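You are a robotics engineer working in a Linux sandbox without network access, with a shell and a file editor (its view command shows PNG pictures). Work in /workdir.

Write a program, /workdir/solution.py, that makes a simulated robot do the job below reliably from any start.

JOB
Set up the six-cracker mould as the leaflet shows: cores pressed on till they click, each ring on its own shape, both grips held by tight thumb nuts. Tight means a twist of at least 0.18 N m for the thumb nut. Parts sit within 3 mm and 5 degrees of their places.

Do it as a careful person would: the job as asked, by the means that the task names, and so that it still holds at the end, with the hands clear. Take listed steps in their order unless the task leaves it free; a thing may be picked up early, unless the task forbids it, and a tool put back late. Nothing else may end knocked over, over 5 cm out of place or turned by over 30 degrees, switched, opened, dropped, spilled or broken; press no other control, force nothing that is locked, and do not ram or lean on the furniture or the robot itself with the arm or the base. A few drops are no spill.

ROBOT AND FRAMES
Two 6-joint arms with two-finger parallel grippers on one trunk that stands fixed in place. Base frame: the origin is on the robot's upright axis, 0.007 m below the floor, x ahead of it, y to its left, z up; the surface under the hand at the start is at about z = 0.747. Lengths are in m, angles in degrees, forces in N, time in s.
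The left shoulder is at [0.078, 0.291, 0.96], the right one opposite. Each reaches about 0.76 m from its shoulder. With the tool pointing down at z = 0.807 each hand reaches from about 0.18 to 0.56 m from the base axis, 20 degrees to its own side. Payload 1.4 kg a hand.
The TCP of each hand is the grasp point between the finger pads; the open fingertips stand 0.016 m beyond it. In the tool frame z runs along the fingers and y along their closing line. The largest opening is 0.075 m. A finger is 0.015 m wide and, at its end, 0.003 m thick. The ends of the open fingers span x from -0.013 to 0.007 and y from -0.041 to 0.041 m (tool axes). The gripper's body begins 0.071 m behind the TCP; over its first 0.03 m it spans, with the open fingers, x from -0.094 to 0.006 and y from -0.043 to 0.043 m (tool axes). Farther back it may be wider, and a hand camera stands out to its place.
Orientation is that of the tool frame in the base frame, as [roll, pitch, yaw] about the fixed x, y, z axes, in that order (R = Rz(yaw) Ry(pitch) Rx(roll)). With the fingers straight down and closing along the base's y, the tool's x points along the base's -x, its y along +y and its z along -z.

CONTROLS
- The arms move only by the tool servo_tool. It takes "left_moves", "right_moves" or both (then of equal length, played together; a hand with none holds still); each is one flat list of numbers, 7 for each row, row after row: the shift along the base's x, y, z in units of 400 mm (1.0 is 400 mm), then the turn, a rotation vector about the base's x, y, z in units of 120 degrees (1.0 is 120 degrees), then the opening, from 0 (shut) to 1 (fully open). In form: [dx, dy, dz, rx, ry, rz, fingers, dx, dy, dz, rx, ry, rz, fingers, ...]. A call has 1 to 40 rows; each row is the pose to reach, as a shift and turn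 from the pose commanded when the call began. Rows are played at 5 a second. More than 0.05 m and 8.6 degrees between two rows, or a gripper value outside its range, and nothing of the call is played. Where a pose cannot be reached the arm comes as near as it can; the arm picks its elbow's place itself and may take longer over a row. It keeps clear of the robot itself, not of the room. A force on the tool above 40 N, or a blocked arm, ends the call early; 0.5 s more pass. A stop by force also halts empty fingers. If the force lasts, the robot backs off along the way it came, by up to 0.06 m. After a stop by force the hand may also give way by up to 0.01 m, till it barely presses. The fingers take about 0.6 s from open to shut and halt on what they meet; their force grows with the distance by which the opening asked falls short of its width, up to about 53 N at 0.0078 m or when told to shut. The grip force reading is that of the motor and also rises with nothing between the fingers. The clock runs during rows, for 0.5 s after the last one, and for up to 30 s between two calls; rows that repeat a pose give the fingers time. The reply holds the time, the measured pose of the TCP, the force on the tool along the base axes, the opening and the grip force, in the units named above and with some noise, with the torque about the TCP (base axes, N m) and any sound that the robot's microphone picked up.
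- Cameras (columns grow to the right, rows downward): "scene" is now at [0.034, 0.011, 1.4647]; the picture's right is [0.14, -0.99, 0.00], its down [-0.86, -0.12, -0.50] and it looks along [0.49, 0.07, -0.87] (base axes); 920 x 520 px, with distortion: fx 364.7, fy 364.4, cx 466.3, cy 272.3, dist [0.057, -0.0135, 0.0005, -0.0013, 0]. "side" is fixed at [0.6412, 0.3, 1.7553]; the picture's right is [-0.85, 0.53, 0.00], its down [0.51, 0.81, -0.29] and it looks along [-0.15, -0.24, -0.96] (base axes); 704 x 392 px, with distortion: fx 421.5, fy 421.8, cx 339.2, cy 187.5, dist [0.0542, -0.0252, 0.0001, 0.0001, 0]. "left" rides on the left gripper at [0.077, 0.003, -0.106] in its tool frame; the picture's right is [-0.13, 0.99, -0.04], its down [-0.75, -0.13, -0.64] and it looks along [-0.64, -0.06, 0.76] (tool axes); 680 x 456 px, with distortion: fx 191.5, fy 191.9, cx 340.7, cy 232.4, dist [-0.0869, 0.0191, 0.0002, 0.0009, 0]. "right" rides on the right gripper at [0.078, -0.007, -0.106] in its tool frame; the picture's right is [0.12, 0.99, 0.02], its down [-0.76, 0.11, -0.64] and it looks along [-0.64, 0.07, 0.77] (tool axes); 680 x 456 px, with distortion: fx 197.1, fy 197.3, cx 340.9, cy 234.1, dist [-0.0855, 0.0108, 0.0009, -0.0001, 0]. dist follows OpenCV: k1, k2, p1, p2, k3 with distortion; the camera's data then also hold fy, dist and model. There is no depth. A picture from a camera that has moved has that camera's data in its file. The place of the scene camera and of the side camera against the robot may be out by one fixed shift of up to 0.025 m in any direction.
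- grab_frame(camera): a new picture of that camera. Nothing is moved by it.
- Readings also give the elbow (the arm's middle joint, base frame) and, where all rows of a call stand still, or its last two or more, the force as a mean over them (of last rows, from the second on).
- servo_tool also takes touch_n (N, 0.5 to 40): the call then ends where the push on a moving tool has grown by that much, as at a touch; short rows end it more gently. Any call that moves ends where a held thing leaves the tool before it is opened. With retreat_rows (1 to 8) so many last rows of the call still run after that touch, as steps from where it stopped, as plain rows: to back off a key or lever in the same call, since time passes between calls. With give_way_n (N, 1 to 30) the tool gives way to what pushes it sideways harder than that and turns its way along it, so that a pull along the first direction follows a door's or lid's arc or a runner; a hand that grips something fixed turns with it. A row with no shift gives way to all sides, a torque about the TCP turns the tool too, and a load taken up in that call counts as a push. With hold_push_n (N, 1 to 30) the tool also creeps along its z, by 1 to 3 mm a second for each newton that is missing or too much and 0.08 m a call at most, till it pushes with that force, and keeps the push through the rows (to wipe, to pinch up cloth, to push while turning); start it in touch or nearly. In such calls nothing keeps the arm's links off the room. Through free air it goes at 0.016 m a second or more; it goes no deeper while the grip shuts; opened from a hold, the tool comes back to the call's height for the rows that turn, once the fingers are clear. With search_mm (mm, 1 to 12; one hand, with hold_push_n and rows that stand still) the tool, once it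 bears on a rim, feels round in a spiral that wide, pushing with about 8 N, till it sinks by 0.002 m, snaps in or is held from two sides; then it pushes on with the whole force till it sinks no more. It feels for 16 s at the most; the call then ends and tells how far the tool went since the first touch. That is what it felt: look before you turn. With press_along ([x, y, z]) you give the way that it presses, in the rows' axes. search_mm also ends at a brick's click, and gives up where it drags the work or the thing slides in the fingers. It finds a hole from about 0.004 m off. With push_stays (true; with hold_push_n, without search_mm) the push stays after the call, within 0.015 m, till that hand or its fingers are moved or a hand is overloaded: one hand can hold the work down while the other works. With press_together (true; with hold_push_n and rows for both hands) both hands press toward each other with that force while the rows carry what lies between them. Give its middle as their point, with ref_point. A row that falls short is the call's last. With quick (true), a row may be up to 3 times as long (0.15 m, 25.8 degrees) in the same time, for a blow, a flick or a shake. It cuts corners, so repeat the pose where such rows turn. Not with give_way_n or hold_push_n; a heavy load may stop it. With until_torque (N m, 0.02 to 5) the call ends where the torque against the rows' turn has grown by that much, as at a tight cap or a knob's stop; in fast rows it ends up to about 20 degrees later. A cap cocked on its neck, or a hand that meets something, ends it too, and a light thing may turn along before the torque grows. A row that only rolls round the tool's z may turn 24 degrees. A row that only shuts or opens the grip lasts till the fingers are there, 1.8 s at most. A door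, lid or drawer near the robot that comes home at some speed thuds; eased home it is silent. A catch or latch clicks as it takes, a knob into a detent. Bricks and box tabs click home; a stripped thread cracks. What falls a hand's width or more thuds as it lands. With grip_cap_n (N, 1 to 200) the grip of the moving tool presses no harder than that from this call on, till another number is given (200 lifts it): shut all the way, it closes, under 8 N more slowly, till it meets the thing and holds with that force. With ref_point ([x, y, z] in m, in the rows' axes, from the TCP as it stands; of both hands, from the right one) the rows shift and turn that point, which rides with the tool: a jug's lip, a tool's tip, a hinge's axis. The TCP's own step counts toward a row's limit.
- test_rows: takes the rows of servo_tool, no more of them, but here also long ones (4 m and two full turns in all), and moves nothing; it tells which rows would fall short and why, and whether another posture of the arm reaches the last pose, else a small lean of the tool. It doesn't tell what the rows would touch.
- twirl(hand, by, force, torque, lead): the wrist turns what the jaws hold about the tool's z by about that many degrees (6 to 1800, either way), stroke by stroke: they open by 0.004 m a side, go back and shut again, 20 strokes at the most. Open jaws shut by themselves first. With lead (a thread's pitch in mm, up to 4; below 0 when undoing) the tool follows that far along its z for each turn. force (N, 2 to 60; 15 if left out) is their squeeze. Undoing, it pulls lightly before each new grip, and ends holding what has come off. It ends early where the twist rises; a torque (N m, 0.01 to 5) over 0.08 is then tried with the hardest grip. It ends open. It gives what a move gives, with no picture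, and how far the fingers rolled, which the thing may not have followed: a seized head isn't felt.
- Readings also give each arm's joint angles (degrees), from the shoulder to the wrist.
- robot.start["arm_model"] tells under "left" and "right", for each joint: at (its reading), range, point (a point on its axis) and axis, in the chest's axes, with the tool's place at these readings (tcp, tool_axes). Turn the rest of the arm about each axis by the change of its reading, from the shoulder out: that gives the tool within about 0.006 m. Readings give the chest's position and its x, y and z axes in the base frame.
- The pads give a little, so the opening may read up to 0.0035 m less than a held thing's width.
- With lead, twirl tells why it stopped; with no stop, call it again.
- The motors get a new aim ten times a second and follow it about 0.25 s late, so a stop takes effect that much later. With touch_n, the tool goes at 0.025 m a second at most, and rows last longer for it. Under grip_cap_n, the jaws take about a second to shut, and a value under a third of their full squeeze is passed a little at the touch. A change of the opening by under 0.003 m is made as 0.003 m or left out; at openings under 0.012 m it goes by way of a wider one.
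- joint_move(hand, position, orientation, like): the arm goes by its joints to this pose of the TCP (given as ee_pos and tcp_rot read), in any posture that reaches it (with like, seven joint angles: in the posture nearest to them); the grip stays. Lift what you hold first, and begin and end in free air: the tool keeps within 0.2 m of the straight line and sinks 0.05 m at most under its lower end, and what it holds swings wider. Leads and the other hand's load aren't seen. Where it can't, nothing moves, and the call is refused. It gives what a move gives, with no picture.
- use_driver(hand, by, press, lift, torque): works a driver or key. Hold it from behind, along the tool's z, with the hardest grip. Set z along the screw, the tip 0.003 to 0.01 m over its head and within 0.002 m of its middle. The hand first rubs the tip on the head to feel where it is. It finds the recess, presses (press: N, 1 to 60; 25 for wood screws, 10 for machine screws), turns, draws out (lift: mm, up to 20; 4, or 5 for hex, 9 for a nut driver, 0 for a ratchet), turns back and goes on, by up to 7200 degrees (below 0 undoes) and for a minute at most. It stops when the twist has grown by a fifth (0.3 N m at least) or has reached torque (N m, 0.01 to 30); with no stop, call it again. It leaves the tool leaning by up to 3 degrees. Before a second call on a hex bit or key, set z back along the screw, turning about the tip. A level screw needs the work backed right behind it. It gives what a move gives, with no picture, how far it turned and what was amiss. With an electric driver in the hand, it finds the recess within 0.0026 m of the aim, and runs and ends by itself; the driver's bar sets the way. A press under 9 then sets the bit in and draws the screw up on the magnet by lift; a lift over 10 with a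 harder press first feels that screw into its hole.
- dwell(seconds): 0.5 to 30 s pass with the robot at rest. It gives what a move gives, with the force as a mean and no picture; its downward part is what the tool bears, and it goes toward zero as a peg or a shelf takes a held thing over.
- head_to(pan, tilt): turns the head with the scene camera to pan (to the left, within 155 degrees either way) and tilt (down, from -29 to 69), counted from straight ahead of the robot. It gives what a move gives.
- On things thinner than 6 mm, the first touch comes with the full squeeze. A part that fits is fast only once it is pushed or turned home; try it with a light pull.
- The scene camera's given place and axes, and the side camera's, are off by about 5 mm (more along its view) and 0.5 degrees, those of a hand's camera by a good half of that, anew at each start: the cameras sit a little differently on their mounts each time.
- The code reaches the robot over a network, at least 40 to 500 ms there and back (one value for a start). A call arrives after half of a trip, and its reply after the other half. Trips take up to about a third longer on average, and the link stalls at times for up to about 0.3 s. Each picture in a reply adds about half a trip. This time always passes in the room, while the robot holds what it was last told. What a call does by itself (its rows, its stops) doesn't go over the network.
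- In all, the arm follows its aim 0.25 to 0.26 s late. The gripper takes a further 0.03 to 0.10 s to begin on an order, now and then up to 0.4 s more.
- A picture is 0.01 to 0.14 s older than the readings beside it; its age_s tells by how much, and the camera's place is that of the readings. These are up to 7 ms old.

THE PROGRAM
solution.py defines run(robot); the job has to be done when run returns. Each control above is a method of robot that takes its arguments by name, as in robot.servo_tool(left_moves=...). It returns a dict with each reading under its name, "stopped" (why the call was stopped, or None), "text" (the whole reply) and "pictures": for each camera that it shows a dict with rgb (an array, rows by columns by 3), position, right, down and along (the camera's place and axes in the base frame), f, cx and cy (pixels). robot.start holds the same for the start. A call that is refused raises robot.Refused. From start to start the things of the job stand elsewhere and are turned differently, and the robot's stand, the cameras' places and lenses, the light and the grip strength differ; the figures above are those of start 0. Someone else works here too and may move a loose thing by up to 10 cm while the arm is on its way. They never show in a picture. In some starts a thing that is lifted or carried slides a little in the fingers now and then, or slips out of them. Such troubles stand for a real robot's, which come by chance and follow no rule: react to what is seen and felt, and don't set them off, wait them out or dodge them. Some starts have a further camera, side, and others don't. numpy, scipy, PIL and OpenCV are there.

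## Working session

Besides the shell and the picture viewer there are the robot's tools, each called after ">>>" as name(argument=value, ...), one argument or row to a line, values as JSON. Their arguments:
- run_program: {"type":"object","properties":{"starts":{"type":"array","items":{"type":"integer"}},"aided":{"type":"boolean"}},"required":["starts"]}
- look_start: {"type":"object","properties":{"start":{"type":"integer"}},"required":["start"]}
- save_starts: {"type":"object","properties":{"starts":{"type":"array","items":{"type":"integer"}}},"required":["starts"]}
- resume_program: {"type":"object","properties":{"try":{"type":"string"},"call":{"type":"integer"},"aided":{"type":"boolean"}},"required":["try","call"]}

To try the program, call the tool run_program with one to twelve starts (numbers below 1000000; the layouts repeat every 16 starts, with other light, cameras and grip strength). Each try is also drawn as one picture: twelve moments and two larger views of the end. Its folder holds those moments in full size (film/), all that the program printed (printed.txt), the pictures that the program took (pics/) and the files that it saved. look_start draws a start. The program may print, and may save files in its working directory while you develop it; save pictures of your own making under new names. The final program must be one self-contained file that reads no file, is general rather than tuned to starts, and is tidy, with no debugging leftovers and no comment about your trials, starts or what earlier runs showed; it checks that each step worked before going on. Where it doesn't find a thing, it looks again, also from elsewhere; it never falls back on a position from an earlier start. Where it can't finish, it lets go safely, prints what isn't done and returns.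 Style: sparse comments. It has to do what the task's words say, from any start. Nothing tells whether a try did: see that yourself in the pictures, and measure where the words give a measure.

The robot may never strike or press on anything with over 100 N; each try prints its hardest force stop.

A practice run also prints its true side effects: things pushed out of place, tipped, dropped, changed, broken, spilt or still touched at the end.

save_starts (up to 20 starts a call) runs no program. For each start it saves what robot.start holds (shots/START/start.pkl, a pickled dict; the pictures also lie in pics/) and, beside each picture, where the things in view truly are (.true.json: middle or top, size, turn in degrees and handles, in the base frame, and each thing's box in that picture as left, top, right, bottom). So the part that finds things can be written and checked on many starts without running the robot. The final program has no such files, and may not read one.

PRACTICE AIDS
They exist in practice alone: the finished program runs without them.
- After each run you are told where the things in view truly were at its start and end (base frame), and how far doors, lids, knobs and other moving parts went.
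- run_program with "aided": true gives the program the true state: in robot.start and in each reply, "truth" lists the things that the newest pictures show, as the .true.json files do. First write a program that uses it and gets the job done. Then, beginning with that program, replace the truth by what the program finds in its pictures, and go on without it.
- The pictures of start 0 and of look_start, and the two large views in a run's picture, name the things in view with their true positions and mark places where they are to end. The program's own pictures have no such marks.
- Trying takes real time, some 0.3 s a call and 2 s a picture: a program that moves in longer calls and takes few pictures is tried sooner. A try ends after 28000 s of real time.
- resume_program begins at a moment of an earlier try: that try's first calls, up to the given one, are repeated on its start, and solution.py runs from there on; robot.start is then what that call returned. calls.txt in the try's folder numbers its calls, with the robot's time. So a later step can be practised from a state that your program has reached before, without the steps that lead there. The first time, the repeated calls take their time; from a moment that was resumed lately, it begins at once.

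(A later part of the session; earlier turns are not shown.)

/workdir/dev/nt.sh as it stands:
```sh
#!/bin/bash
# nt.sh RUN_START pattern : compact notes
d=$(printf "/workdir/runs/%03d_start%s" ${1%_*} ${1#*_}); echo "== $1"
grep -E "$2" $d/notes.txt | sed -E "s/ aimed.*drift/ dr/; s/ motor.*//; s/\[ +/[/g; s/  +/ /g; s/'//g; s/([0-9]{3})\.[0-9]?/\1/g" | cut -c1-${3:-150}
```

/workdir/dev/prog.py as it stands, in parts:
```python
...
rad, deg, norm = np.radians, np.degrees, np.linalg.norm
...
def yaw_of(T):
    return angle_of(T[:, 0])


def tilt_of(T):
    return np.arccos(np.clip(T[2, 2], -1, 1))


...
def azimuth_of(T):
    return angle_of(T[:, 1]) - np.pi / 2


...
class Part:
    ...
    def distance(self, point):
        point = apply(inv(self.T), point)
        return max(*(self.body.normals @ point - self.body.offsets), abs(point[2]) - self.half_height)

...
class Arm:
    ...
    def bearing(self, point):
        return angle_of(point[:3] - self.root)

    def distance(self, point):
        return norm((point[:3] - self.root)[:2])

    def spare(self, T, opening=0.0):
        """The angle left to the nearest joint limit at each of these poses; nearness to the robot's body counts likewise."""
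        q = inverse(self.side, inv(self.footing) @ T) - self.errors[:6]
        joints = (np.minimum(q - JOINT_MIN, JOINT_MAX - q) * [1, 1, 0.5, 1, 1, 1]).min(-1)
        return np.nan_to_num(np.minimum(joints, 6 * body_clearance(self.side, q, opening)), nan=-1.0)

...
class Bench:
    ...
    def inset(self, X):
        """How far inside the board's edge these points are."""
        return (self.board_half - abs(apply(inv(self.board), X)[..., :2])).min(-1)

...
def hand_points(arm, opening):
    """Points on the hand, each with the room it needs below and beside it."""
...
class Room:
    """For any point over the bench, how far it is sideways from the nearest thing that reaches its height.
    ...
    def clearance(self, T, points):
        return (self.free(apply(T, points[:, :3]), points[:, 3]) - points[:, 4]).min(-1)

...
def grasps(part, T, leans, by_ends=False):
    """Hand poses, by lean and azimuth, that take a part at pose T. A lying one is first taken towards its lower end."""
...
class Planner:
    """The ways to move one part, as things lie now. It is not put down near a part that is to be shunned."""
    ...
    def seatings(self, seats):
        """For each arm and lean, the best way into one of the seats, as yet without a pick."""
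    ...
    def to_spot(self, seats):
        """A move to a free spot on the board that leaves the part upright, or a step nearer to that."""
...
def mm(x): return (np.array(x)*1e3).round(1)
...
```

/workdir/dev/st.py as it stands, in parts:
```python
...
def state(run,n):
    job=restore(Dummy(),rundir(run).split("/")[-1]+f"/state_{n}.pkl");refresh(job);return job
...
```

```bash
cd /workdir && cat dev/src/c_parts.py dev/src/f_bench.py
```

```text
# ---------------------------------------------------------------- the parts, at their nominal size

PAD_PLACES = [("green", 0.040, 0.078), ("pink", 0.040, 0.0), ("yellow", 0.040, -0.078),
              ("yellow", -0.040, 0.078), ("pink", -0.040, 0.0), ("green", -0.040, -0.078)]
SIDES = {"green": 4, "pink": 6, "yellow": 32}
PAD_WIDTH = {"green": 0.0408, "pink": 0.0429, "yellow": 0.0444}
PAD_TURN = {"green": 0.0, "pink": np.pi / 6, "yellow": 0.0}
RING_WIDTH = {"green": 0.052, "pink": 0.054, "yellow": 0.0566}
PLATE_TOP, PLATE_FOOT, PIN_TOP, STUD_TOP, STUD_Y, DOWEL_X = -0.007, -0.022, 0.012, 0.025, 0.146, 0.045
BOARD_THICKNESS, NUT_TRAVEL = 0.009, 0.005
FIRM_TWIST = 0.28  # beyond the joints' friction: well over the 0.18 N m asked for
COUNTS = {"grip": 2, "green": 2, "pink": 2, "yellow": 2, "nut": 2, "core": 6}
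SYMMETRY = {"grip": 180, "green": 90, "pink": 60}


def part_shape(kind, k):
    """A loose part about its middle, as it stands in the mould. A core's hole is at its lower end."""
    if kind == "core":
        return [Prism("white", 24, k * 0.018, k * -0.013, k * 0.013, bevel=k * 0.0022)]
    if kind == "nut":
        return [Prism("yellow", 24, k * 0.026, k * -0.003, k * 0.0075, bevel=k * 0.0025)]
    if kind == "grip":
        return [Prism("brown", 4, k * 0.130, k * -0.010, k * 0.010, length=k * 0.036)]
    return [Prism(kind, SIDES[kind], k * RING_WIDTH[kind], k * -0.010, k * 0.010, k * 0.0027, turn=PAD_TURN[kind])]


def plate_shape(k):
    return [Prism("white", 4, k * 0.17, k * PLATE_FOOT, k * PLATE_TOP, length=k * 0.32)]


def pad_tops(k):
    """The coloured tops, in the plate's frame: origin between them, x away from the robot."""
    return [Prism(c, SIDES[c], k * PAD_WIDTH[c], 0, 0, centre=(k * x, k * y), turn=PAD_TURN[c]) for c, x, y in PAD_PLACES]


def plate_fittings(k):
    """What stands on the plate: pads, pins, dowels and studs."""
    posts = [(x, y, PIN_TOP) for _, x, y in PAD_PLACES]
    posts += [(x, y, PIN_TOP if x else STUD_TOP) for x in (-DOWEL_X, 0, DOWEL_X) for y in (-STUD_Y, STUD_Y)]
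    return pad_tops(k) + [Prism("white", 8, k * 0.006, 0, k * top, centre=(k * x, k * y)) for x, y, top in posts]


class Part:
    """A part to be put in. It is inspected once it is known which way up it lies, and verified once a hand has seen it."""

    def __init__(self, kind, k, T, failures=0):
        self.kind, self.shape, self.T = kind, part_shape(kind, k), T
        self.body = self.shape[0]
        self.half_height = k * 0.0075 if kind == "nut" else self.body.high
        self.half_width = self.body.offsets.min()
        self.bulk = self.body.points * [1, 1, 0] + np.sign(self.body.points) * self.half_height * UP
        self.pinch = UP * (0.0105 - self.half_height if kind == "nut" else 0.003)
        self.azimuths = rad(np.arange(0, 360, SYMMETRY.get(kind, 15)))
        self.seat, self.inspected, self.verified, self.failures = None, kind != "core", False, failures

    @property
    def middle(self):
        return self.T[:3, 3]

    @property
    def lying(self):
        return abs(self.T[2, 2]) < 0.5

    @property
    def upright(self):
        return self.T[2, 2] >= 0.5

    @property
    def points(self):
        return apply(self.T, self.bulk)

    def width(self, by_ends=False):
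        return 2 * (self.half_height if by_ends else self.half_width)

    def distance(self, point):
        point = apply(inv(self.T), point)
        return max(*(self.body.normals @ point - self.body.offsets), abs(point[2]) - self.half_height)

    def attitudes(self):
        """The ways in which it may rest, as far as is known."""
        if not self.inspected:
            return [np.eye(3)] + [rot_z(a) @ rot_y(np.pi / 2) for a in rad(np.arange(0, 180, 15))]
        if self.kind != "core":
            return [rot_z(a) for a in rad(np.arange(0, SYMMETRY.get(self.kind, 1), 5 if self.kind == "grip" else 10))]
        if self.lying:
            return [rot_z(angle_of(self.T[:, 2]) + a) @ rot_y(np.pi / 2) for a in rad(np.arange(-45, 46, 15))]
        return [rot_x(0 if self.upright else np.pi)]

    def settle(self, level):
        """It has been left on a surface, where it rocks onto its nearest face."""
        if self.lying:
            R, height = rot_z(angle_of(self.T[:, 2])) @ rot_y(np.pi / 2), self.half_width
        else:
            R, height = rot_z(yaw_of(self.T)), self.half_height
        self.T, self.inspected = pose([*self.middle[:2], level + height], R), self.kind != "core"


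class Seat:
    """Where a part goes on the plate. It meets its pin, pad or stud at entry above that, and is clear of all at clear."""

    def __init__(self, kind, k, place, entry, clear):
        self.kind, self.place, self.entry, self.clear = kind, pose(k * np.array(place)), k * entry, k * clear
        self.part, self.done = None, False
        self.small = kind in ("core", "nut")
        self.sunk = 0.55 * self.entry if self.small else 0.0026
        self.tries = np.tile([0, 0, 0, 1, -1, 0, 2, -2, 3, -3], 2 if kind == "nut" else 1) * (0.0007 if kind == "nut" else 0.0012)

    @property
    def finished(self):
        """Whether there is nothing more to do here: the part is home, or it is in and has been tried often enough."""
        return self.done or self.part is not None and self.part.failures > 3

    def vacate(self):
        self.part.seat, self.part, self.done = None, None, False

    def hand_for(self, plate, T, hold):
        """The hand pose near T at which a part, held so, is in this seat."""
        goal = plate @ self.place
        off = inv(goal) @ T @ hold
        if tilt_of(off) > rad(14):
            raise Trouble(f"a {self.kind} has turned in the fingers")
        turn = np.cross(off[:3, 2], UP) - UP * (wrap(yaw_of(off), rad(SYMMETRY[self.kind])) if self.kind in SYMMETRY else 0)
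        R = rot(goal[:3, :3] @ turn) @ T[:3, :3]
        return pose(goal[:3, 3] - R @ hold[:3, 3], R)

    def __str__(self):
        x, y = np.sign(self.place[:2, 3]).astype(int)
        return f"{['', 'far ', 'near '][x]}{['middle', 'left', 'right'][y]} {self.kind}{' ring' * (self.kind in SIDES)}"


def leaflet_steps(k):
    return [[Seat("core", k, (x, y, 0.013), 0.0098, 0.010) for _, x, y in PAD_PLACES],
            [Seat(colour, k, (x, y, 0.003), 0.007, 0.033) for colour, x, y in PAD_PLACES],
            [Seat("grip", k, (0, y, 0.003), 0.031, 0.032) for y in (STUD_Y, -STUD_Y)],
            [Seat("nut", k, (0, y, 0.0258), 0.0064, 0.007) for y in (STUD_Y, -STUD_Y)]]


def darkest_spot(view, T, spots, inner, outer):
    """The spot at which circles of the inner radii are darkest against those of the outer ones, and by what share."""
    circle = heading(rad(np.arange(0, 360, 20)))
    hole, rim = (np.log(view.sample(view.rgb, view.project(apply(T, spots[:, None] + np.vstack([r * circle for r in radii]))))[..., 1] + 5)
                 for radii in (inner, outer))
    depth = np.minimum(rim, np.percentile(rim, 30, axis=1, keepdims=True)).mean(1) - hole.mean(1)
    return spots[depth.argmax()], 1 - np.exp(-depth.max())


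def hole_darkness(view, core):
    """Which end of a core the camera sees, how squarely, and how much darker than its rim the middle of that end is."""
    eye, r = apply(inv(core.T), view.eye), core.half_width
    end = np.sign(eye[2])
    darkness = darkest_spot(view, core.T, disc(0.003, 0.0007, [end * core.half_height]), (0.1 * r, 0.22 * r), (0.65 * r,))[1]
    return end, (abs(eye[2]) - core.half_height) / norm(eye), darkness


def find_bore(view, nut, T):
    """A nut's pose, shifted across the line of sight to where its bore shows."""
    spot, darkness = darkest_spot(view, T, disc(0.006, 0.0005, [nut.half_height]), (0.001, 0.002), (0.0055,))
    spots = apply(T, disc(0.005, 0.0003) + spot)
    light = view.sample(view.rgb, view.project(spots))[:, 1]
    dark, bright = np.percentile(light, (10, 65))
    sight = np.average(spots, 0, np.clip(0.7 - (light - dark) / (bright - dark + 1), 1e-6, 0.4)) - view.eye
    mouth = apply(T, nut.half_height * UP) - view.eye
    return shifted(T, sight * norm(mouth) / norm(sight) - mouth), darkness


def find_plate(view, z, k, slack, others=()):
    """Pose of the plate from any two of its pads, or None. slack: how wrong the camera's pose may be, about 0.1 to 1."""
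    shape, spots = pad_tops(k), {}
    for colour in SIDES:
        centres, areas = view.blobs(colour, 25)
        places = view.on_level(centres, z) if len(centres) else np.zeros((0, 3))
        spots[colour] = [p for p, a in zip(places, areas) if 0.1 < a * (view.pixel_size(p) / 0.04) ** 2 < 4]
    guesses = []
    for (c1, *p1), (c2, *p2) in itertools.combinations(PAD_PLACES, 2):
        model = k * np.array([p1 + [0], p2 + [0]])
        for a, b in itertools.product(spots[c1], spots[c2]):
            stretch = norm(b - a) / norm(model[1] - model[0])
            R = rot_z(angle_of(b - a) - angle_of(model[1] - model[0]))
            if abs(stretch - 1) < 0.1 + 0.25 * slack and R[0, 0] > 0:
                origin = (a + b) / 2 - stretch * R @ model.mean(0)
                pads = [(c, origin + stretch * k * R @ [x, y, 0]) for c, x, y in PAD_PLACES]
                support = sum(max([0] + [1 - norm(p - s) / 0.025 for s in spots[c]]) for c, p in pads)
                guesses.append((support, pose(view.eye + (origin - view.eye) / stretch, R)))
    sigma = [0.05, 0.05, 0.05, 0.08 * slack, 0.08 * slack, 0.2]
    reaches = (10, 7, 5, 3, 2) if slack > 0.5 else (5, 3, 2)
    fits = [Fit([view], shape, T, sigma, others, reaches) for support, T in sorted(guesses, key=lambda g: -g[0])[:3] if support > 2.4]
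    best = max(fits, key=lambda f: f.share, default=None)
    return best if best and best.share > 0.35 else None


# ---------------------------------------------------------------- what lies where

MAP_CELL, MAP_SIZE = 0.0015, 700


class Bench:
    """The plate, the board under it and the loose parts, as last seen."""

    def __init__(self, plate, k):
        self.plate, self.k, self.parts, self.phantoms = plate, k, [], []
        self.board, self.board_half = plate @ pose(k * np.array([-0.1, 0, PLATE_FOOT])), k * np.array([0.185, 0.275])
        self.steps, self.draw, self.search_afield = leaflet_steps(k), 0.0, False
        self.corner, self.clutter = self.board[:3, 3] - MAP_CELL * MAP_SIZE / 2, None

    @property
    def seats(self):
        return [seat for step in self.steps for seat in step]

    @property
    def loose(self):
        return [part for part in self.parts if part.seat is None]

    @property
    def table(self):
        return self.board[2, 3] - self.k * BOARD_THICKNESS

    def move_plate(self, T):
        self.plate = pose([*T[:2, 3], self.plate[2, 3]], rot_z(yaw_of(T)))
        for seat in self.seats:
            if seat.part:
                seat.part.T = self.plate @ seat.place

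    def inset(self, X):
        """How far inside the board's edge these points are."""
        return (self.board_half - abs(apply(inv(self.board), X)[..., :2])).min(-1)

    def over_plate(self, X, margin=0.0):
        return (abs(apply(inv(self.plate), X)[..., :2]) < self.k * np.array([0.085, 0.16]) + margin).all(-1)

    def in_lane(self, X, part):
        """Whether this part, at these points, would be in the way when the plate is drawn up and shoves the grips ahead."""
        x, y, _ = np.moveaxis(apply(inv(self.plate), X), -1, 0)
        margin = part.half_width + (0.005 if part.kind in SIDES else 0.02)
        return (self.draw > 0) & (abs(y) < 0.16 * self.k + margin) & (-x < 0.085 * self.k + self.draw + 0.06 + margin)

    def on_brink(self, part):
        """Whether a part lies at the board's near edge or on the strip of table before it."""
        return apply(inv(self.board), part.middle)[0] < 0.003 - self.board_half[0]

    def level(self, X):
        return np.where(self.inset(X) < 0, self.table, self.board[2, 3])

    def board_corners(self, margin=0.0):
        return apply(self.board, [(*(self.board_half + margin) * s, 0) for s in ((1, 1), (-1, 1), (-1, -1), (1, -1))])

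    def solids(self, but=None):
        return [(plate_shape(self.k), self.plate)] + [(p.shape, p.T) for p in self.parts if p is not but]

    def landmarks(self):
        """What shows where the plate is: its bare pads, and the rings and grips that sit on it."""
        rings, grips = self.steps[1:3]
        shape = [pad for pad, seat in zip(pad_tops(self.k), rings) if not seat.done]
        return shape + [seat.part.body.filled(seat.place[:3, 3]) for seat in rings + grips if seat.done]

    def fit_plate(self, view, sigma, reaches, start=None):
        others = [(p.shape, p.T) for p in self.parts if not (p.seat and p.seat.done) or p.seat.small]
        fit = Fit([view], self.landmarks(), self.plate if start is None else start, sigma, others, reaches)
        snap(view, [(self.landmarks(), fit.T)], f'plate {fit.count} {fit.found:.2f}')  # dev
        return fit

    def track_plate(self, view):
        """Finds the plate again near where it was."""
        poses = [self.plate @ pose(R=rot_z(a)) for a in rad(np.arange(-12, 13, 2))]
        start = search([view], self.landmarks(), poses, 0.04)[0][1]
        fit = self.fit_plate(view, [0.01, 0.01, 1e-5, 1e-5, 1e-5, 0.05], (3, 2, 2), start)
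        if fit.merit < 0.25:
            fit = find_plate(view, self.plate[2, 3], self.k, 0.15)
        if not fit:
            raise Trouble("the plate is not to be seen")
        note('plate', mm(difference(fit.T, self.plate)), round(fit.merit, 2))  # dev
        self.move_plate(fit.T)

    def learn_colours(self, views):
        """Sets a camera's white by the grey plate, and its other colours by the things found so far."""
        def pixels(X):
            return np.vstack([v.sample(v.rgb, v.project(X))[v.sees(v.project(X))] for v in views])

        def field(xs, ys, z):
            return pixels(apply(self.plate, self.k * np.array(list(itertools.product(xs, ys, [z])))))

        def hue(rgb):
            return np.median(chroma(rgb, palette.white), 0)

        palette = views[0].palette
        grey = field(np.linspace(-0.07, 0.07, 9), (-0.12, -0.039, 0.039, 0.12), PLATE_TOP)
        palette.white = np.median((grey + 1) / (grey.mean(1, keepdims=True) + 1), 0).astype(np.float32)
        board = hue(field(np.linspace(-0.26, -0.11, 16), np.linspace(-0.22, 0.22, 30), PLATE_FOOT))
        around = field(np.linspace(-0.35, 0.2, 40), np.linspace(-0.35, 0.35, 40), PLATE_FOOT)
        table = hue(around[chroma(around, palette.white).sum(1) < -0.35])
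        palette.colours.update(board=np.array([0.85 * board, 1.15 * board]), table=np.array([0.8 * table, 1.3 * table]),
                               brown=board + [(0.28, -0.05), (0.6, 0.1)])
        for colour in ("brown", *SIDES):
            rgb = [np.zeros((0, 3))]
            for view, part in itertools.product(views, [p for p in self.parts if p.body.colour == colour]):
                X, out, _ = outline(view, part.shape, part.T, self.solids(part))
                X = X - 0.004 * out / norm(out, axis=1, keepdims=True)
                at = view.project(apply(part.T, X if part.body.wall else np.vstack([X, X / 2])))
                rgb.append(view.sample(view.rgb, at)[view.sees(at)])
            rgb = np.vstack(rgb)
            if len(rgb) > 30:
                purity = chroma(rgb, palette.white) @ (np.mean(COLOURS[colour], 0) - np.mean(COLOURS["board"], 0))
                rgb = rgb[purity > np.percentile(purity, 30 if colour in SIDES else 10)]
                shades = [hue(third) for third in np.array_split(rgb[np.argsort(rgb.sum(1))], 3)]
                pads = [field((x - 0.012, x + 0.012), (y - 0.012, y + 0.012), 0) for c, x, y in PAD_PLACES if c == colour]
                palette.colours[colour] = np.array(shades + [hue(np.vstack(pads))] if pads else [1.2 * shades[0]] + shades)
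        palette.update()
        for view in views:
            view.repaint()

    def find_board(self, view):
        """Finds where the table begins behind the plate, before it, and to both sides alike."""
        bounds = []
        for axis, signs, start, span in ((0, [1], 0.05, (-0.24, 0.24)), (0, [-1], 0.18, (-0.24, 0.24)), (1, [1, -1], 0.2, (-0.22, 0.06))):
            steps = np.arange(start, start + 0.22, 0.002)
            grid = np.full((len(steps), 80, 3), self.k * PLATE_FOOT)
            grid[..., axis], grid[..., 1 - axis] = steps[:, None] * np.resize(signs, 80), np.linspace(*span, 80)
            at = view.project(apply(self.plate, grid))
            table = (view.sample(view.likeness("table"), at) * view.sees(at)).sum(1) / (view.sees(at).sum(1) + 1)
            bounds.append(steps[np.argmax(table > 0.5 * table.max())])
        far, near, side = bounds
        self.board, self.board_half = self.plate @ pose([(far - near) / 2, 0, self.k * PLATE_FOOT]), np.array([(far + near) / 2, side])
        self.fit_board(view, 0.03, 0.0003)

    def fit_board(self, view, size_sigma=1e-5, side_sigma=0.003):
        """Fits the board's rectangle to where it borders on the table."""
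        view.maps["wood"] = 1 - view.likeness("table")
        T, half = self.board, self.board_half
        for reach in (9, 6, 3, 2):
            shape = [Prism("wood", 4, 2 * half[0], -self.k * BOARD_THICKNESS, 0, length=2 * half[1])]
            X, at, across = find_edges(view, outline(view, shape, T, self.solids()), T, reach)

            def misses(d):
                moved = apply(T @ pose([*d[:2], 0], rot_z(d[2])), X * [*(1 + d[3:] / half), 1])
                return np.r_[((view.project(moved) - at) * across).sum(1), d[:3] / [0.03, side_sigma, 0.03], d[3:] / size_sigma]

            d = least_squares(misses, np.zeros(5), loss="soft_l1", f_scale=0.3, x_scale="jac").x
            T, half = T @ pose([*d[:2], 0], rot_z(d[2])), half + d[3:]
        self.board, self.board_half = T, half

    def resting(self, view, part, pixel, R):
        """The pose of a part that rests, turned by R, with its middle at this pixel."""
        height = part.half_height if abs(R[2, 2]) > 0.5 else part.half_width
        beyond = -self.inset(view.on_level(pixel, self.board[2, 3] + height)[0]) / part.half_width
        drop = self.k * BOARD_THICKNESS * np.interp(beyond + 0.8 * (part.kind == "core" and beyond > 0), (0, 0.9, 1.2), (0, 0.5, 1))
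        return pose(view.on_level(pixel, self.board[2, 3] + height - drop)[0], R)

    def rest_sigma(self, part, T, views):
        """How freely a part may lie: flat, unless it is astride the board's edge or a ring that has slid off that."""
        inset = self.inset(T[:3, 3])
        astride = inset < 0.018 if part.kind in SIDES else inset < 0.005 and self.inset(apply(T, part.body.points)).max() > -0.003
        height, tilt = (0.0025 if len(views) > 1 else 0.0004) + 0.0012 * astride, 0.2 if astride else 0.003
        return [0.01, 0.01, height, tilt, tilt, 0.5]

    def match(self, views, part, pixel, radius):
        """The best fit of a part near this pixel of the first view."""
        others = self.solids(part)
        found = search(views, part.shape, [self.resting(views[0], part, pixel, R) for R in part.attitudes()], radius, others)
        fits = []
        for lying in (False, True):
            for score, T in [f for f in found if (abs(f[1][2, 2]) < 0.5) == lying][:1]:
                if score > 0.2:
                    reaches = (4, 3, 2) if views[0].pixel_size(T[:3, 3]) < 0.0015 else (2, 2)
                    fits.append(Fit(views, part.shape, T, self.rest_sigma(part, T, views), others, reaches))
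        return max(fits, key=lambda f: f.merit, default=None)

    def align(self, view, point):
        """Shifts the parts round a point together to where this camera sees them, then fits each."""
        near = [part for part in self.loose if part.T is not None and norm(part.middle - point) < part.body.radius + 0.085]
        shifts = disc(0.012, 0.0015)
        scores = -5 * norm(shifts, axis=1)
        for part in near:
            scores += contrast(view, outline(view, part.shape, part.T, self.solids(part), 4), part.T, shifts, 2.5)[0]
        note('  align', len(near), mm(shifts[scores.argmax()]))  # dev
        for part in near:
            part.T = shifted(part.T, shifts[scores.argmax()])
        for part in near:
            if part.inspected:
                fit = Fit([view], part.shape, part.T, [0.002, 0.002, 1e-4, 1e-3, 1e-3, 0.1], self.solids(part), (3, 2))
                part.T = fit.T if fit.merit > 0.55 else part.T

    def unhidden(self, view, shape, T):
        return len(outline(view, shape, T, self.solids())[0]) / len(outline(view, shape, T)[0])

    def detect(self, view, kind, margin):
        """Fits of this kind of part to all that the known things leave unexplained, the best first."""
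        part, fits = Part(kind, self.k, None), []
        free = view.cover(self.board_corners(margin), 0) & (view.blind == 0) & (view.likeness(part.body.colour) > (0.7 if kind == "core" else 0.5))
        for shape, T in self.solids():
            free &= ~view.cover(apply(T, shape[0].points), 1)
        for _ in range(3):
            known = len(fits)
            solid = free.astype(np.uint8)
            if not part.body.wall:
                solid = cv2.morphologyEx(solid, cv2.MORPH_OPEN, np.ones((3, 3), np.uint8))
            for left, top, width, height, area in cv2.connectedComponentsWithStats(solid)[2][1:]:
                pixel = (left + (width - 1) / 2, top + (height - 1) / 2)
                size = view.pixel_size(view.on_level(pixel, self.board[2, 3])[0])
                if area * size ** 2 < 0.2 * part.body.radius * part.half_width:
                    continue
                fit = self.match([view], part, pixel, min(abs(size * max(width, height) / 2 - part.body.radius) + 0.008, 0.07))
                apart = fit and all(norm(fit.T[:3, 3] - other.T[:3, 3]) > 1.6 * part.half_width for other in fits + self.parts)
                if apart and fit.merit > 0.3 and not self.over_plate(fit.T[:3, 3]) and self.unhidden(view, part.shape, fit.T) > 0.5:
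                    fits.append(fit)
                    free &= ~view.mask(apply(fit.T, part.body.points), 1)
                else:
                    free[top:top + height, left:left + width] &= width * height > 2500
            if len(fits) == known:
                break
        return sorted(fits, key=lambda f: -f.merit)

    def missing(self, kind):
        return COUNTS[kind] - sum(part.kind == kind for part in self.parts)

    def add_missing(self, view, margin, least=0.3):
        for kind in COUNTS:
            for fit in self.detect(view, kind, margin) if self.missing(kind) else []:
                doubts = sum(norm(fit.T[:3, 3] - place) < 0.015 for place in self.phantoms)
                if fit.merit > (0.6 if doubts else least) and self.missing(kind):
                    self.parts.append(Part(kind, self.k, fit.T, doubts))
                    self.parts[-1].merit = fit.merit  # dev

    def survey(self, view):
        """Finds the loose parts anew. What a hand has seen from near by stands unless this picture tells otherwise."""
        before = [part for part in self.loose if view.sees(view.project(part.points)).mean() > 0.5]
        self.parts = [part for part in self.parts if part not in before]
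        self.add_missing(view, 0.05)
        if self.search_afield:
            self.add_missing(view, 0.16, 0.45)
        found = self.loose
        for old, new in sorted(itertools.product(before, found), key=lambda pair: norm(pair[0].middle - pair[1].middle)):
            if old in before and new in found and old.kind == new.kind and norm(old.middle - new.middle) < 0.013:
                before.remove(old)
                found.remove(new)
                self.parts[self.parts.index(new)] = old
                old.inspected &= not old.lying
                if not old.verified or not old.inspected:
                    old.T = new.T
        for old in before:
            old.inspected = old.kind != "core"
            if self.missing(old.kind):
                self.parts.append(old)

    def map_clutter(self, view):
        """What is not bare table counts as low where it lies beside the board, and as tall where it is large and behind it."""
        X = np.dstack([np.moveaxis(np.indices((MAP_SIZE, MAP_SIZE)), 0, -1) * MAP_CELL + self.corner[:2],
                       np.full((MAP_SIZE, MAP_SIZE), self.table)])
        known = view.cover(self.board_corners(0.004), 1)
        for shape, T in self.solids():
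            known |= view.mask(apply(T, shape[0].points), 3)
        taken = (view.sample(np.maximum(view.likeness("table"), known), view.project(X)) < 0.5).astype(np.uint8)
        depth = apply(inv(self.board), X)[..., 0] / self.board_half[0]
        remote = self.inset(X) < -0.035
        for part in self.loose:
            remote &= norm((X - part.middle)[..., :2], axis=-1) > part.body.radius + 0.025
        low = (cv2.morphologyEx(taken, cv2.MORPH_OPEN, np.ones((5, 5))) > 0) & (depth > -1)
        tall = (cv2.morphologyEx(taken, cv2.MORPH_OPEN, np.ones((25, 25))) > 0) & (depth > 0.7)
        trunk = (abs(X) < TRUNK_CORNER).all(-1)
        self.clutter = self.table + np.select([tall, trunk, low, remote & (depth > -1)], [0.3, 0.09, 0.045, 0.025])

    def relief(self, but=None):
        """The height of the highest thing over each cell of the map."""
        bodies = [self.board_corners()] + [part.points for part in self.parts if part is not but]
        bodies += [apply(self.plate, prism.points) for prism in plate_shape(self.k) + plate_fittings(self.k)]
        heights = np.zeros((MAP_SIZE, MAP_SIZE))
        for X in sorted(bodies, key=lambda X: X[:, 2].max()):
            hull = cv2.convexHull(((X - self.corner)[:, 1::-1] / MAP_CELL).round().astype(np.int32))
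            cv2.fillConvexPoly(heights, hull, round(X[:, 2].max(), 3))
        return np.maximum(heights, self.clutter)
```

```bash
cd /workdir && bash dev/nt.sh 34_66 'MOVE|TROUBLE|STATE|END|slide|^k' 170 | tail -50; ls runs/034_start66/*.pkl | tail -12
```

```text
== 34_66
k 1.053 draw 0.000 board [181 320]
STATE 47 0 0 0 0
MOVE 53 core [206 384 757] tilt 90 cost 6.4 (left, -20, -35, None, [415, 160, 763], -59, 19)
MOVE 72 core [406 179 756 ] tilt 90 cost 1.8 (left, 50, 33, None, [409, 159, 768], -135, 40)
MOVE 91 core [413 164 761] tilt 0 cost 0.0 (left, 20, -25, near right core, [497, 342, 794], 8, 20)
STATE 117 1 0 0 0
MOVE 123 core [250 343 757] tilt 90 cost 3.1 (left, -25, 47, None, [409, 159, 769], 45, 50)
MOVE 142 core [408 161 761] tilt 0 cost 0.0 (left, 20, -27, far middle core, [512, 458, 794], 23, 20)
STATE 170 2 0 0 0
MOVE 174 core [314 290 760 ] tilt 0 cost 0.4 (left, 20, -100, far right core, [563, 395, 794], 8, 20)
STATE 198 3 0 0 0
MOVE 204 core [373 210 756] tilt 90 cost 3.2 (left, 40, 11, None, [378, 196, 768], -135, 40)
MOVE 223 core [381 200 760] tilt 0 cost 0.0 (left, 20, -12, near left core, [395, 470, 794], 23, 20)
STATE 250 4 0 0 0
MOVE 256 core [309 316 755] tilt 90 cost 5.1 (left, 0, -30, None, [256, 511, 764], -240, 0)
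MOVE 275 core [256 512 757] tilt 90 cost 1.9 (left, 45, -239, None, [162, 529, 768], -30, 40)
TROUBLE 277 there is no room to take a core [advance, <genexpr>, deliver, take, regrasp]
STATE 282 4 0 0 0
MOVE 288 core [341 251 755] tilt 90 cost 1.9 (left, -35, -61, None, [360, 220, 769], 59, 50)
MOVE 307 core [361 226 760] tilt 0 cost 0.0 (left, 15, -14, near middle core, [446, 406, 794], 23, 15)
STATE 331 5 0 0 0
MOVE 335 core [255 513 756] tilt 90 cost 3.1 (left, 40, -239, None, [351, 232, 768], -105, 39)
MOVE 354 core [352 237 760] tilt 0 cost 0.1 (left, 15, -1, far left core, [461, 524, 794], -6, 15)
STATE 382 6 0 0 0
MOVE 382 pink [308 601 757] tilt 0 cost 0.0 (left, 20, 53, far middle pink ring, [512, 458, 783], 38, 20)
STATE 403 6 1 0 0
MOVE 403 pink [509 170 757] tilt 0 cost 0.0 (left, 20, -18, near middle pink ring, [446, 406, 783], 38, 20)
STATE 424 6 2 0 0
MOVE 424 yellow [390 652 757] tilt 0 cost 0.0 (left, 20, 42, far right yellow ring, [563, 395, 783], 8, 20)
TROUBLE 430 the fingers did not close on a yellow [advance, <genexpr>, deliver, take]
STATE 438 6 2 0 0
MOVE 438 yellow [316 597 757] tilt 0 cost 0.0 (left, 20, 45, far right yellow ring, [563, 395, 783], 8, 20)
STATE 459 6 3 0 0
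MOVE 459 yellow [614 200 757] tilt 0 cost 0.0 (left, 25, -12, near left yellow ring, [394, 470, 783], 23, 25)
STATE 480 6 4 0 0
MOVE 480 green [694 291 757] tilt 0 cost 1.8 (left, 40, 33, far left green ring, [459, 521, 782], 38, 40)
STATE 504 6 5 0 0
TROUBLE 516 no part for the near right green ring can be had [advance]
STATE 521 6 5 0 0
TROUBLE 533 no part for the near right green ring can be had [advance]
STATE 538 6 5 0 0
TROUBLE 550 no part for the near right green ring can be had [advance]
STATE 555 6 5 0 0
TROUBLE 567 no part for the near right green ring can be had [advance]
STATE 572 6 5 0 0
TROUBLE 584 no part for the near right green ring can be had [advance]
STATE 589 6 5 0 0
TROUBLE 601 no part for the near right green ring can be had [advance]
END calls 601 t 894 real 1137 cpu 56 not done: [near right green ring, left grip, right grip, left nut, right nut]
runs/034_start66/state_403.pkl
runs/034_start66/state_424.pkl
runs/034_start66/state_438.pkl
runs/034_start66/state_459.pkl
runs/034_start66/state_47.pkl
runs/034_start66/state_480.pkl
runs/034_start66/state_504.pkl
runs/034_start66/state_521.pkl
runs/034_start66/state_538.pkl
runs/034_start66/state_555.pkl
runs/034_start66/state_572.pkl
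runs/034_start66/state_589.pkl
```

```bash
cd /workdir && cat dev/st.py dev/ms.py dev/tr.py; cat dev/hooks.py | head -120
```

```text
import sys; sys.path.insert(0,'/workdir/dev')
import types
src=open('/workdir/dev/prog.py').read()+'\n'+open('/workdir/dev/hooks.py').read()
exec(compile(src,'prog','exec'),globals())
from common import rundir,pickles,getpic
class Dummy:
    Refused=Exception
def state(run,n):
    job=restore(Dummy(),rundir(run).split("/")[-1]+f"/state_{n}.pkl");refresh(job);return job
KIND=_KIND
def snap(*a,**k): pass
NOTES=[]
def note(*a): NOTES.append(' '.join(map(str,a)))
# ms.py cols RUN:n[:label] ... -> dev/t.png   (n may be lo-hi)
from common import *
import sys
cols=int(sys.argv[1]);ims=[]
for a in sys.argv[2:]:
    r,n,*l=a.split(':');lo,hi=(n.split('-')*2)[:2] if '-' not in n else n.split('-')
    for f in sorted(glob.glob(rundir(r)+'/snaps/*.jpg')):
        _,m,lab=os.path.basename(f)[:-4].split('_')
        if int(lo)<=int(m)<=int(hi) and (lab in l[0].split(',') if l else lab not in('plate','survey')):
            im=cv2.imread(f);cv2.putText(im,r,(3,im.shape[0]-5),0,.45,(0,255,255));ims.append(im)
ims=ims[:42];S=min(max(i.shape[0] for i in ims),1500//min(cols,len(ims)));ims=[cv2.resize(i,(S,S),interpolation=cv2.INTER_AREA) for i in ims];cols=min(cols,len(ims))
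while len(ims)%cols: ims.append(np.zeros((S,S,3),np.uint8))
cv2.imwrite('/workdir/dev/t.png',np.vstack([np.hstack(ims[j:j+cols]) for j in range(0,len(ims),cols)]))
# tr.py RUN names lo hi : true poses that changed between pictures
from common import *
import sys
L=pickles(rundir(sys.argv[1])+'/log.pkl'); names=sys.argv[2].split(','); lo,hi=(int(sys.argv[3]),int(sys.argv[4])) if len(sys.argv)>3 else (0,1e9);seen=[]
for n,name,k,r in L:
    if n<=hi and r.get('truth') and name in('grab_frame','start'):
        new=[t for t in r['truth'] if any(x in t['name'] for x in names) and not any(np.abs(np.array(t['centre'])-s['centre']).max()<.0015 and abs(t['tilt']-s['tilt'])<3 for s in seen)];seen+=new
        if n>=lo and new: print(n,*[f"{t['name'][:3]} {(np.array(t['centre'])*1e3).round().astype(int)} y{t['yaw']:.0f} t{t['tilt']}" for t in new])
# ======== dev only
import pickle as _pk, os as _os, time as _time, traceback as _tb
np.set_printoptions(precision=4, suppress=True, linewidth=170)
class Logged:
    def __init__(s, r, pics=False):
        _R[0] = s; s._t0 = _time.time(); s.limit = 1e9; s._pics = pics; s._r = r; s.start = r.start; s.Refused = r.Refused; s.n = 0; s.truth = r.start.get('truth'); s.last = r.start
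        s._f = open('log.pkl', 'wb'); _pk.dump((0, 'start', {}, {a: b for a, b in r.start.items() if a != 'pictures'}), s._f)
    def __getattr__(s, name):
        def call(**k):
            if _time.time() - s._t0 > s.limit: raise RuntimeError('time limit')
            s.n += 1
            try: r = getattr(s._r, name)(**k)
            except s.Refused as e:
                _pk.dump((s.n, name, k, {'refused': str(e)}), s._f); s._f.flush(); raise
            if r.get('truth'): s.truth = r['truth']
            if s._pics and name == 'grab_frame':
                p = dict(r['pictures'][k['camera']]); p['rgb'] = cv2.imencode('.png', np.asarray(p['rgb'], np.uint8))[1]; p['cam'] = k['camera']
                _os.makedirs('kept', exist_ok=True); _pk.dump(p, open(f'kept/{s.n}.pkl', 'wb'))
            if 'left_ee_pos' in r: s.last = r
            _pk.dump((s.n, name, k, {a: b for a, b in r.items() if a != 'pictures'}), s._f); s._f.flush()
            return r
        return call
def note(*a):
    with open('notes.txt', 'a') as f: print(*a, file=f)
def keep(name, x):
    with open(name + '.pkl', 'ab') as f: _pk.dump(x, f)
class _P(_pk.Pickler):
    def persistent_id(s, o):
        if isinstance(o, Logged): return '#robot'
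        if isinstance(o, type) and globals().get(o.__name__) is o and o.__module__ == Logged.__module__: return o.__name__
    def reducer_override(s, o):
        if type(o).__module__ == Logged.__module__ and globals().get(type(o).__name__) is type(o):
            import copyreg; return copyreg._reconstructor, (type(o), object, None), o.__dict__
        return NotImplemented
def save(job, label=''):
    r = job.robot; r.dwell(seconds=0.5)
    with open(f'state_{r.n}.pkl', 'wb') as f: _P(f).dump(job)
    note('STATE', r.n, label)
def restore(robot, path):
    class U(_pk.Unpickler):
        def persistent_load(s, i): return robot if i == '#robot' else globals()[i]
    robot.n = int(path.split('_')[-1][:-4])
    return U(open('/workdir/runs/' + path, 'rb')).load()
def mm(x): return (np.array(x) * 1e3).round(1)
_R = [None]
def snap(view, items, label, half=None):
    try:
        pts = [view.project(apply(T, outline(view, shape, T, gap=2.0)[0])) for shape, T in items]
        al = np.vstack(pts); H, W = view.blind.shape; al = al[(al[:, 0] > 0) & (al[:, 0] < W) & (al[:, 1] > 0) & (al[:, 1] < H)]
        c = (al.min(0) + al.max(0)) / 2 if len(al) else np.array([W, H]) / 2
        h = int(half or (max(np.ptp(al, axis=0).max() * 0.55 + 15, 36) if len(al) else 200)); S = 480 if half else 240
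        x0, y0 = int(c[0]) - h, int(c[1]) - h; k = S / (2 * h)
        im = np.pad(view.rgb[..., ::-1].astype(np.uint8), ((600, 600), (600, 600), (0, 0)))[y0 + 600:y0 + 2 * h + 600, x0 + 600:x0 + 2 * h + 600]
        im = cv2.resize(im, (S, S), interpolation=cv2.INTER_CUBIC)
        for u in (al - [x0, y0] + .5) * k - .5: cv2.circle(im, tuple((u * 16).astype(int)), 8, (255, 255, 0), -1, cv2.LINE_AA, 4)
        n = _R[0].n; cv2.putText(im, f'{n} {label}', (3, 14), 0, 0.45, (0, 255, 0), 1, cv2.LINE_AA)
        _os.makedirs('snaps', exist_ok=True); i = len(_os.listdir('snaps'))
        cv2.imwrite(f'snaps/{i:04d}_{n}_{label.split()[0]}.jpg', im, [cv2.IMWRITE_JPEG_QUALITY, 88])
    except Exception as e: note('snap failed', e)
_KIND = {'mould core': 'core', 'thumb nut': 'nut', 'wooden grip': 'grip', 'round ring': 'yellow', 'square ring': 'green', 'six-sided ring': 'pink'}
def audit(cell):
    T = [t for t in cell.robot.truth or [] if t['name'] in _KIND]; B = cell.bench; pairs = []
    for t in T:
        c = [p for p in B.parts if p.kind == _KIND[t['name']]]
        if c: pairs.append((t, min(c, key=lambda p: norm(p.middle - t['centre']))))
    if not pairs: return
    d = np.median([p.middle - t['centre'] for t, p in pairs], 0); out = []; used = []
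    for t in T:
        c = [p for p in B.parts if p.kind == _KIND[t['name']] and p not in used and norm(p.middle - d - t['centre']) < 0.014]
        if c: used.append(min(c, key=lambda p: norm(p.middle - d - t['centre'])))
        else: out.append(f"MISSED {_KIND[t['name']]} {t['centre']} t{t['tilt']}")
    out += [f'EXTRA {p.kind} {p.middle.round(3)}' for p in B.loose if p not in used]
    if out: note('audit', cell.robot.n, '; '.join(out))
def refresh(job):
    for p in job.bench.parts:
        q = Part(p.kind, job.bench.k, p.T)
        for a, b in q.__dict__.items():
            if a in ('shape', 'body', 'bulk', 'pinch', 'half_height') or a not in p.__dict__: setattr(p, a, b)
    for pal in [job.palette] + [a.palette for a in job.arms]: pal.update()
    for a in job.arms: a.errors = np.r_[a.errors, np.zeros(30 - len(a.errors))]; a.__dict__.setdefault('width', 0.075)
    job.setbacks, job.whim = 0, np.random.default_rng(0)
    if job.origin is None: job.origin = job.bench.plate @ pose([job.__dict__.get('drawn', 0), 0, 0])
    for s, t in zip(job.bench.seats, sum(leaflet_steps(job.bench.k), [])):
        for a, b in t.__dict__.items():
            if a not in ('part', 'done'): setattr(s, a, b)
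```

```bash
cd /workdir && cat > dev/p1.py <<'E'
from st import *
job=state('34_66',521);B=job.bench
print([a.name for a in job.hands], B.board_half, mm(B.board[:3,3]), deg(yaw_of(B.board)))
for p in B.loose: print(p.kind,mm(p.middle),deg(yaw_of(p.T)).round(),deg(tilt_of(p.T)).round(),p.verified,p.failures,mm(B.inset(p.middle)))
ring=[p for p in B.loose if p.kind=='green'][0]
arm=job.hands[0];room=Room(B,ring)
P=grasps(ring,ring.T,rad(np.arange(-30,51,10)))
print(deg(arm.bearing(ring.middle)),arm.distance(ring.middle))
for i,l in enumerate(np.arange(-30,51,10)):
  print(l,[ (int(deg(azimuth_of(T))),int(deg(arm.spare(T,0.064))),float(mm(room.clearance(T,hand_points(arm,0.064))))) for T in P[i]])
pl=Planner(B,job.hands,ring)
seats=[s for s in B.steps[1] if not s.part]
print([(round(m.cost,1),int(deg(m.lean))) for m in pl.seatings(seats)])
print(pl.to_spot(seats).cost,len(pl.spots))
E
python3 dev/p1.py; python3 dev/ms.py 2 34_66:517-521:survey
```

```text
['left'] [0.1816 0.3205] [418.  383.4 746.7] 38.80061404318543
nut [220.6 566.7 754.6] -2.0 0.0 False 0 54.0
grip [415.6 259.8 757.3] 134.0 0.0 False 0 102.4
grip [326.2 395.5 757.3] 128.0 0.0 False 0 117.7
nut [469.6  93.5 754.6] -1.0 0.0 False 0 40.3Traceback (most recent call last):
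  File "/workdir/dev/p1.py", line 5, in <module>
    ring=[p for p in B.loose if p.kind=='green'][0]
         ~~~~~~~~~~~~~~~~~~~~~~~~~~~~~~~~~~~~~~~^^^
IndexError: list index out of range
```

View /workdir/dev/t.png

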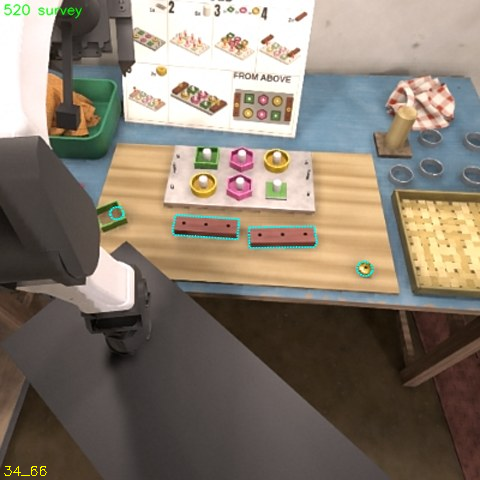

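```bash
cd /workdir && python3 dev/tr.py 34_66 square,thumb 0 700 | head -20; bash dev/nt.sh 34_66 'audit' 220 | head -8;  bash dev/nt.sh 34_66 'audit' 220 | tail -3; python3 dev/ms.py 3 34_66:0-47:survey,sweep 34_66:505-516:sweep
```

```text
0 squ [206 571 756] y160 t0 squ [690 289 756] y-59 t0 thu [167 471 753] y28 t0 thu [463  92 753] y-82 t0
491 squ [687 284 794] y-63 t3
494 squ [462 522 814] y-52 t1
497 squ [460 522 773] y-52 t1
== 34_66
audit 46 MISSED green [0.206, 0.571, 0.756] t0; MISSED nut [0.167, 0.471, 0.753] t0; EXTRA nut [0.222 0.564 0.755]
audit 116 MISSED green [0.206, 0.571, 0.756] t0; MISSED nut [0.167, 0.471, 0.753] t0; EXTRA nut [0.222 0.564 0.755]
audit 169 MISSED green [0.206, 0.571, 0.756] t0; MISSED nut [0.167, 0.471, 0.753] t0; EXTRA nut [0.222 0.564 0.755]
audit 197 MISSED green [0.206, 0.571, 0.756] t0; MISSED nut [0.167, 0.471, 0.753] t0; EXTRA nut [0.222 0.564 0.755]
audit 249 MISSED green [0.206, 0.571, 0.756] t0; MISSED nut [0.167, 0.471, 0.753] t0; EXTRA nut [0.222 0.564 0.755]
audit 281 MISSED green [0.206, 0.571, 0.756] t0; MISSED nut [0.167, 0.471, 0.753] t0; EXTRA nut [0.224 0.565 0.755]
audit 330 MISSED green [0.206, 0.571, 0.756] t0; MISSED nut [0.167, 0.471, 0.753] t0; EXTRA nut [0.224 0.565 0.755]
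audit 554 MISSED green [0.206, 0.571, 0.756] t0; MISSED nut [0.167, 0.471, 0.753] t0; EXTRA nut [0.221 0.567 0.755]
audit 571 MISSED green [0.206, 0.571, 0.756] t0; MISSED nut [0.167, 0.471, 0.753] t0; EXTRA nut [0.221 0.567 0.755]
audit 588 MISSED green [0.206, 0.571, 0.756] t0; MISSED nut [0.167, 0.471, 0.753] t0; EXTRA nut [0.221 0.567 0.755]
```

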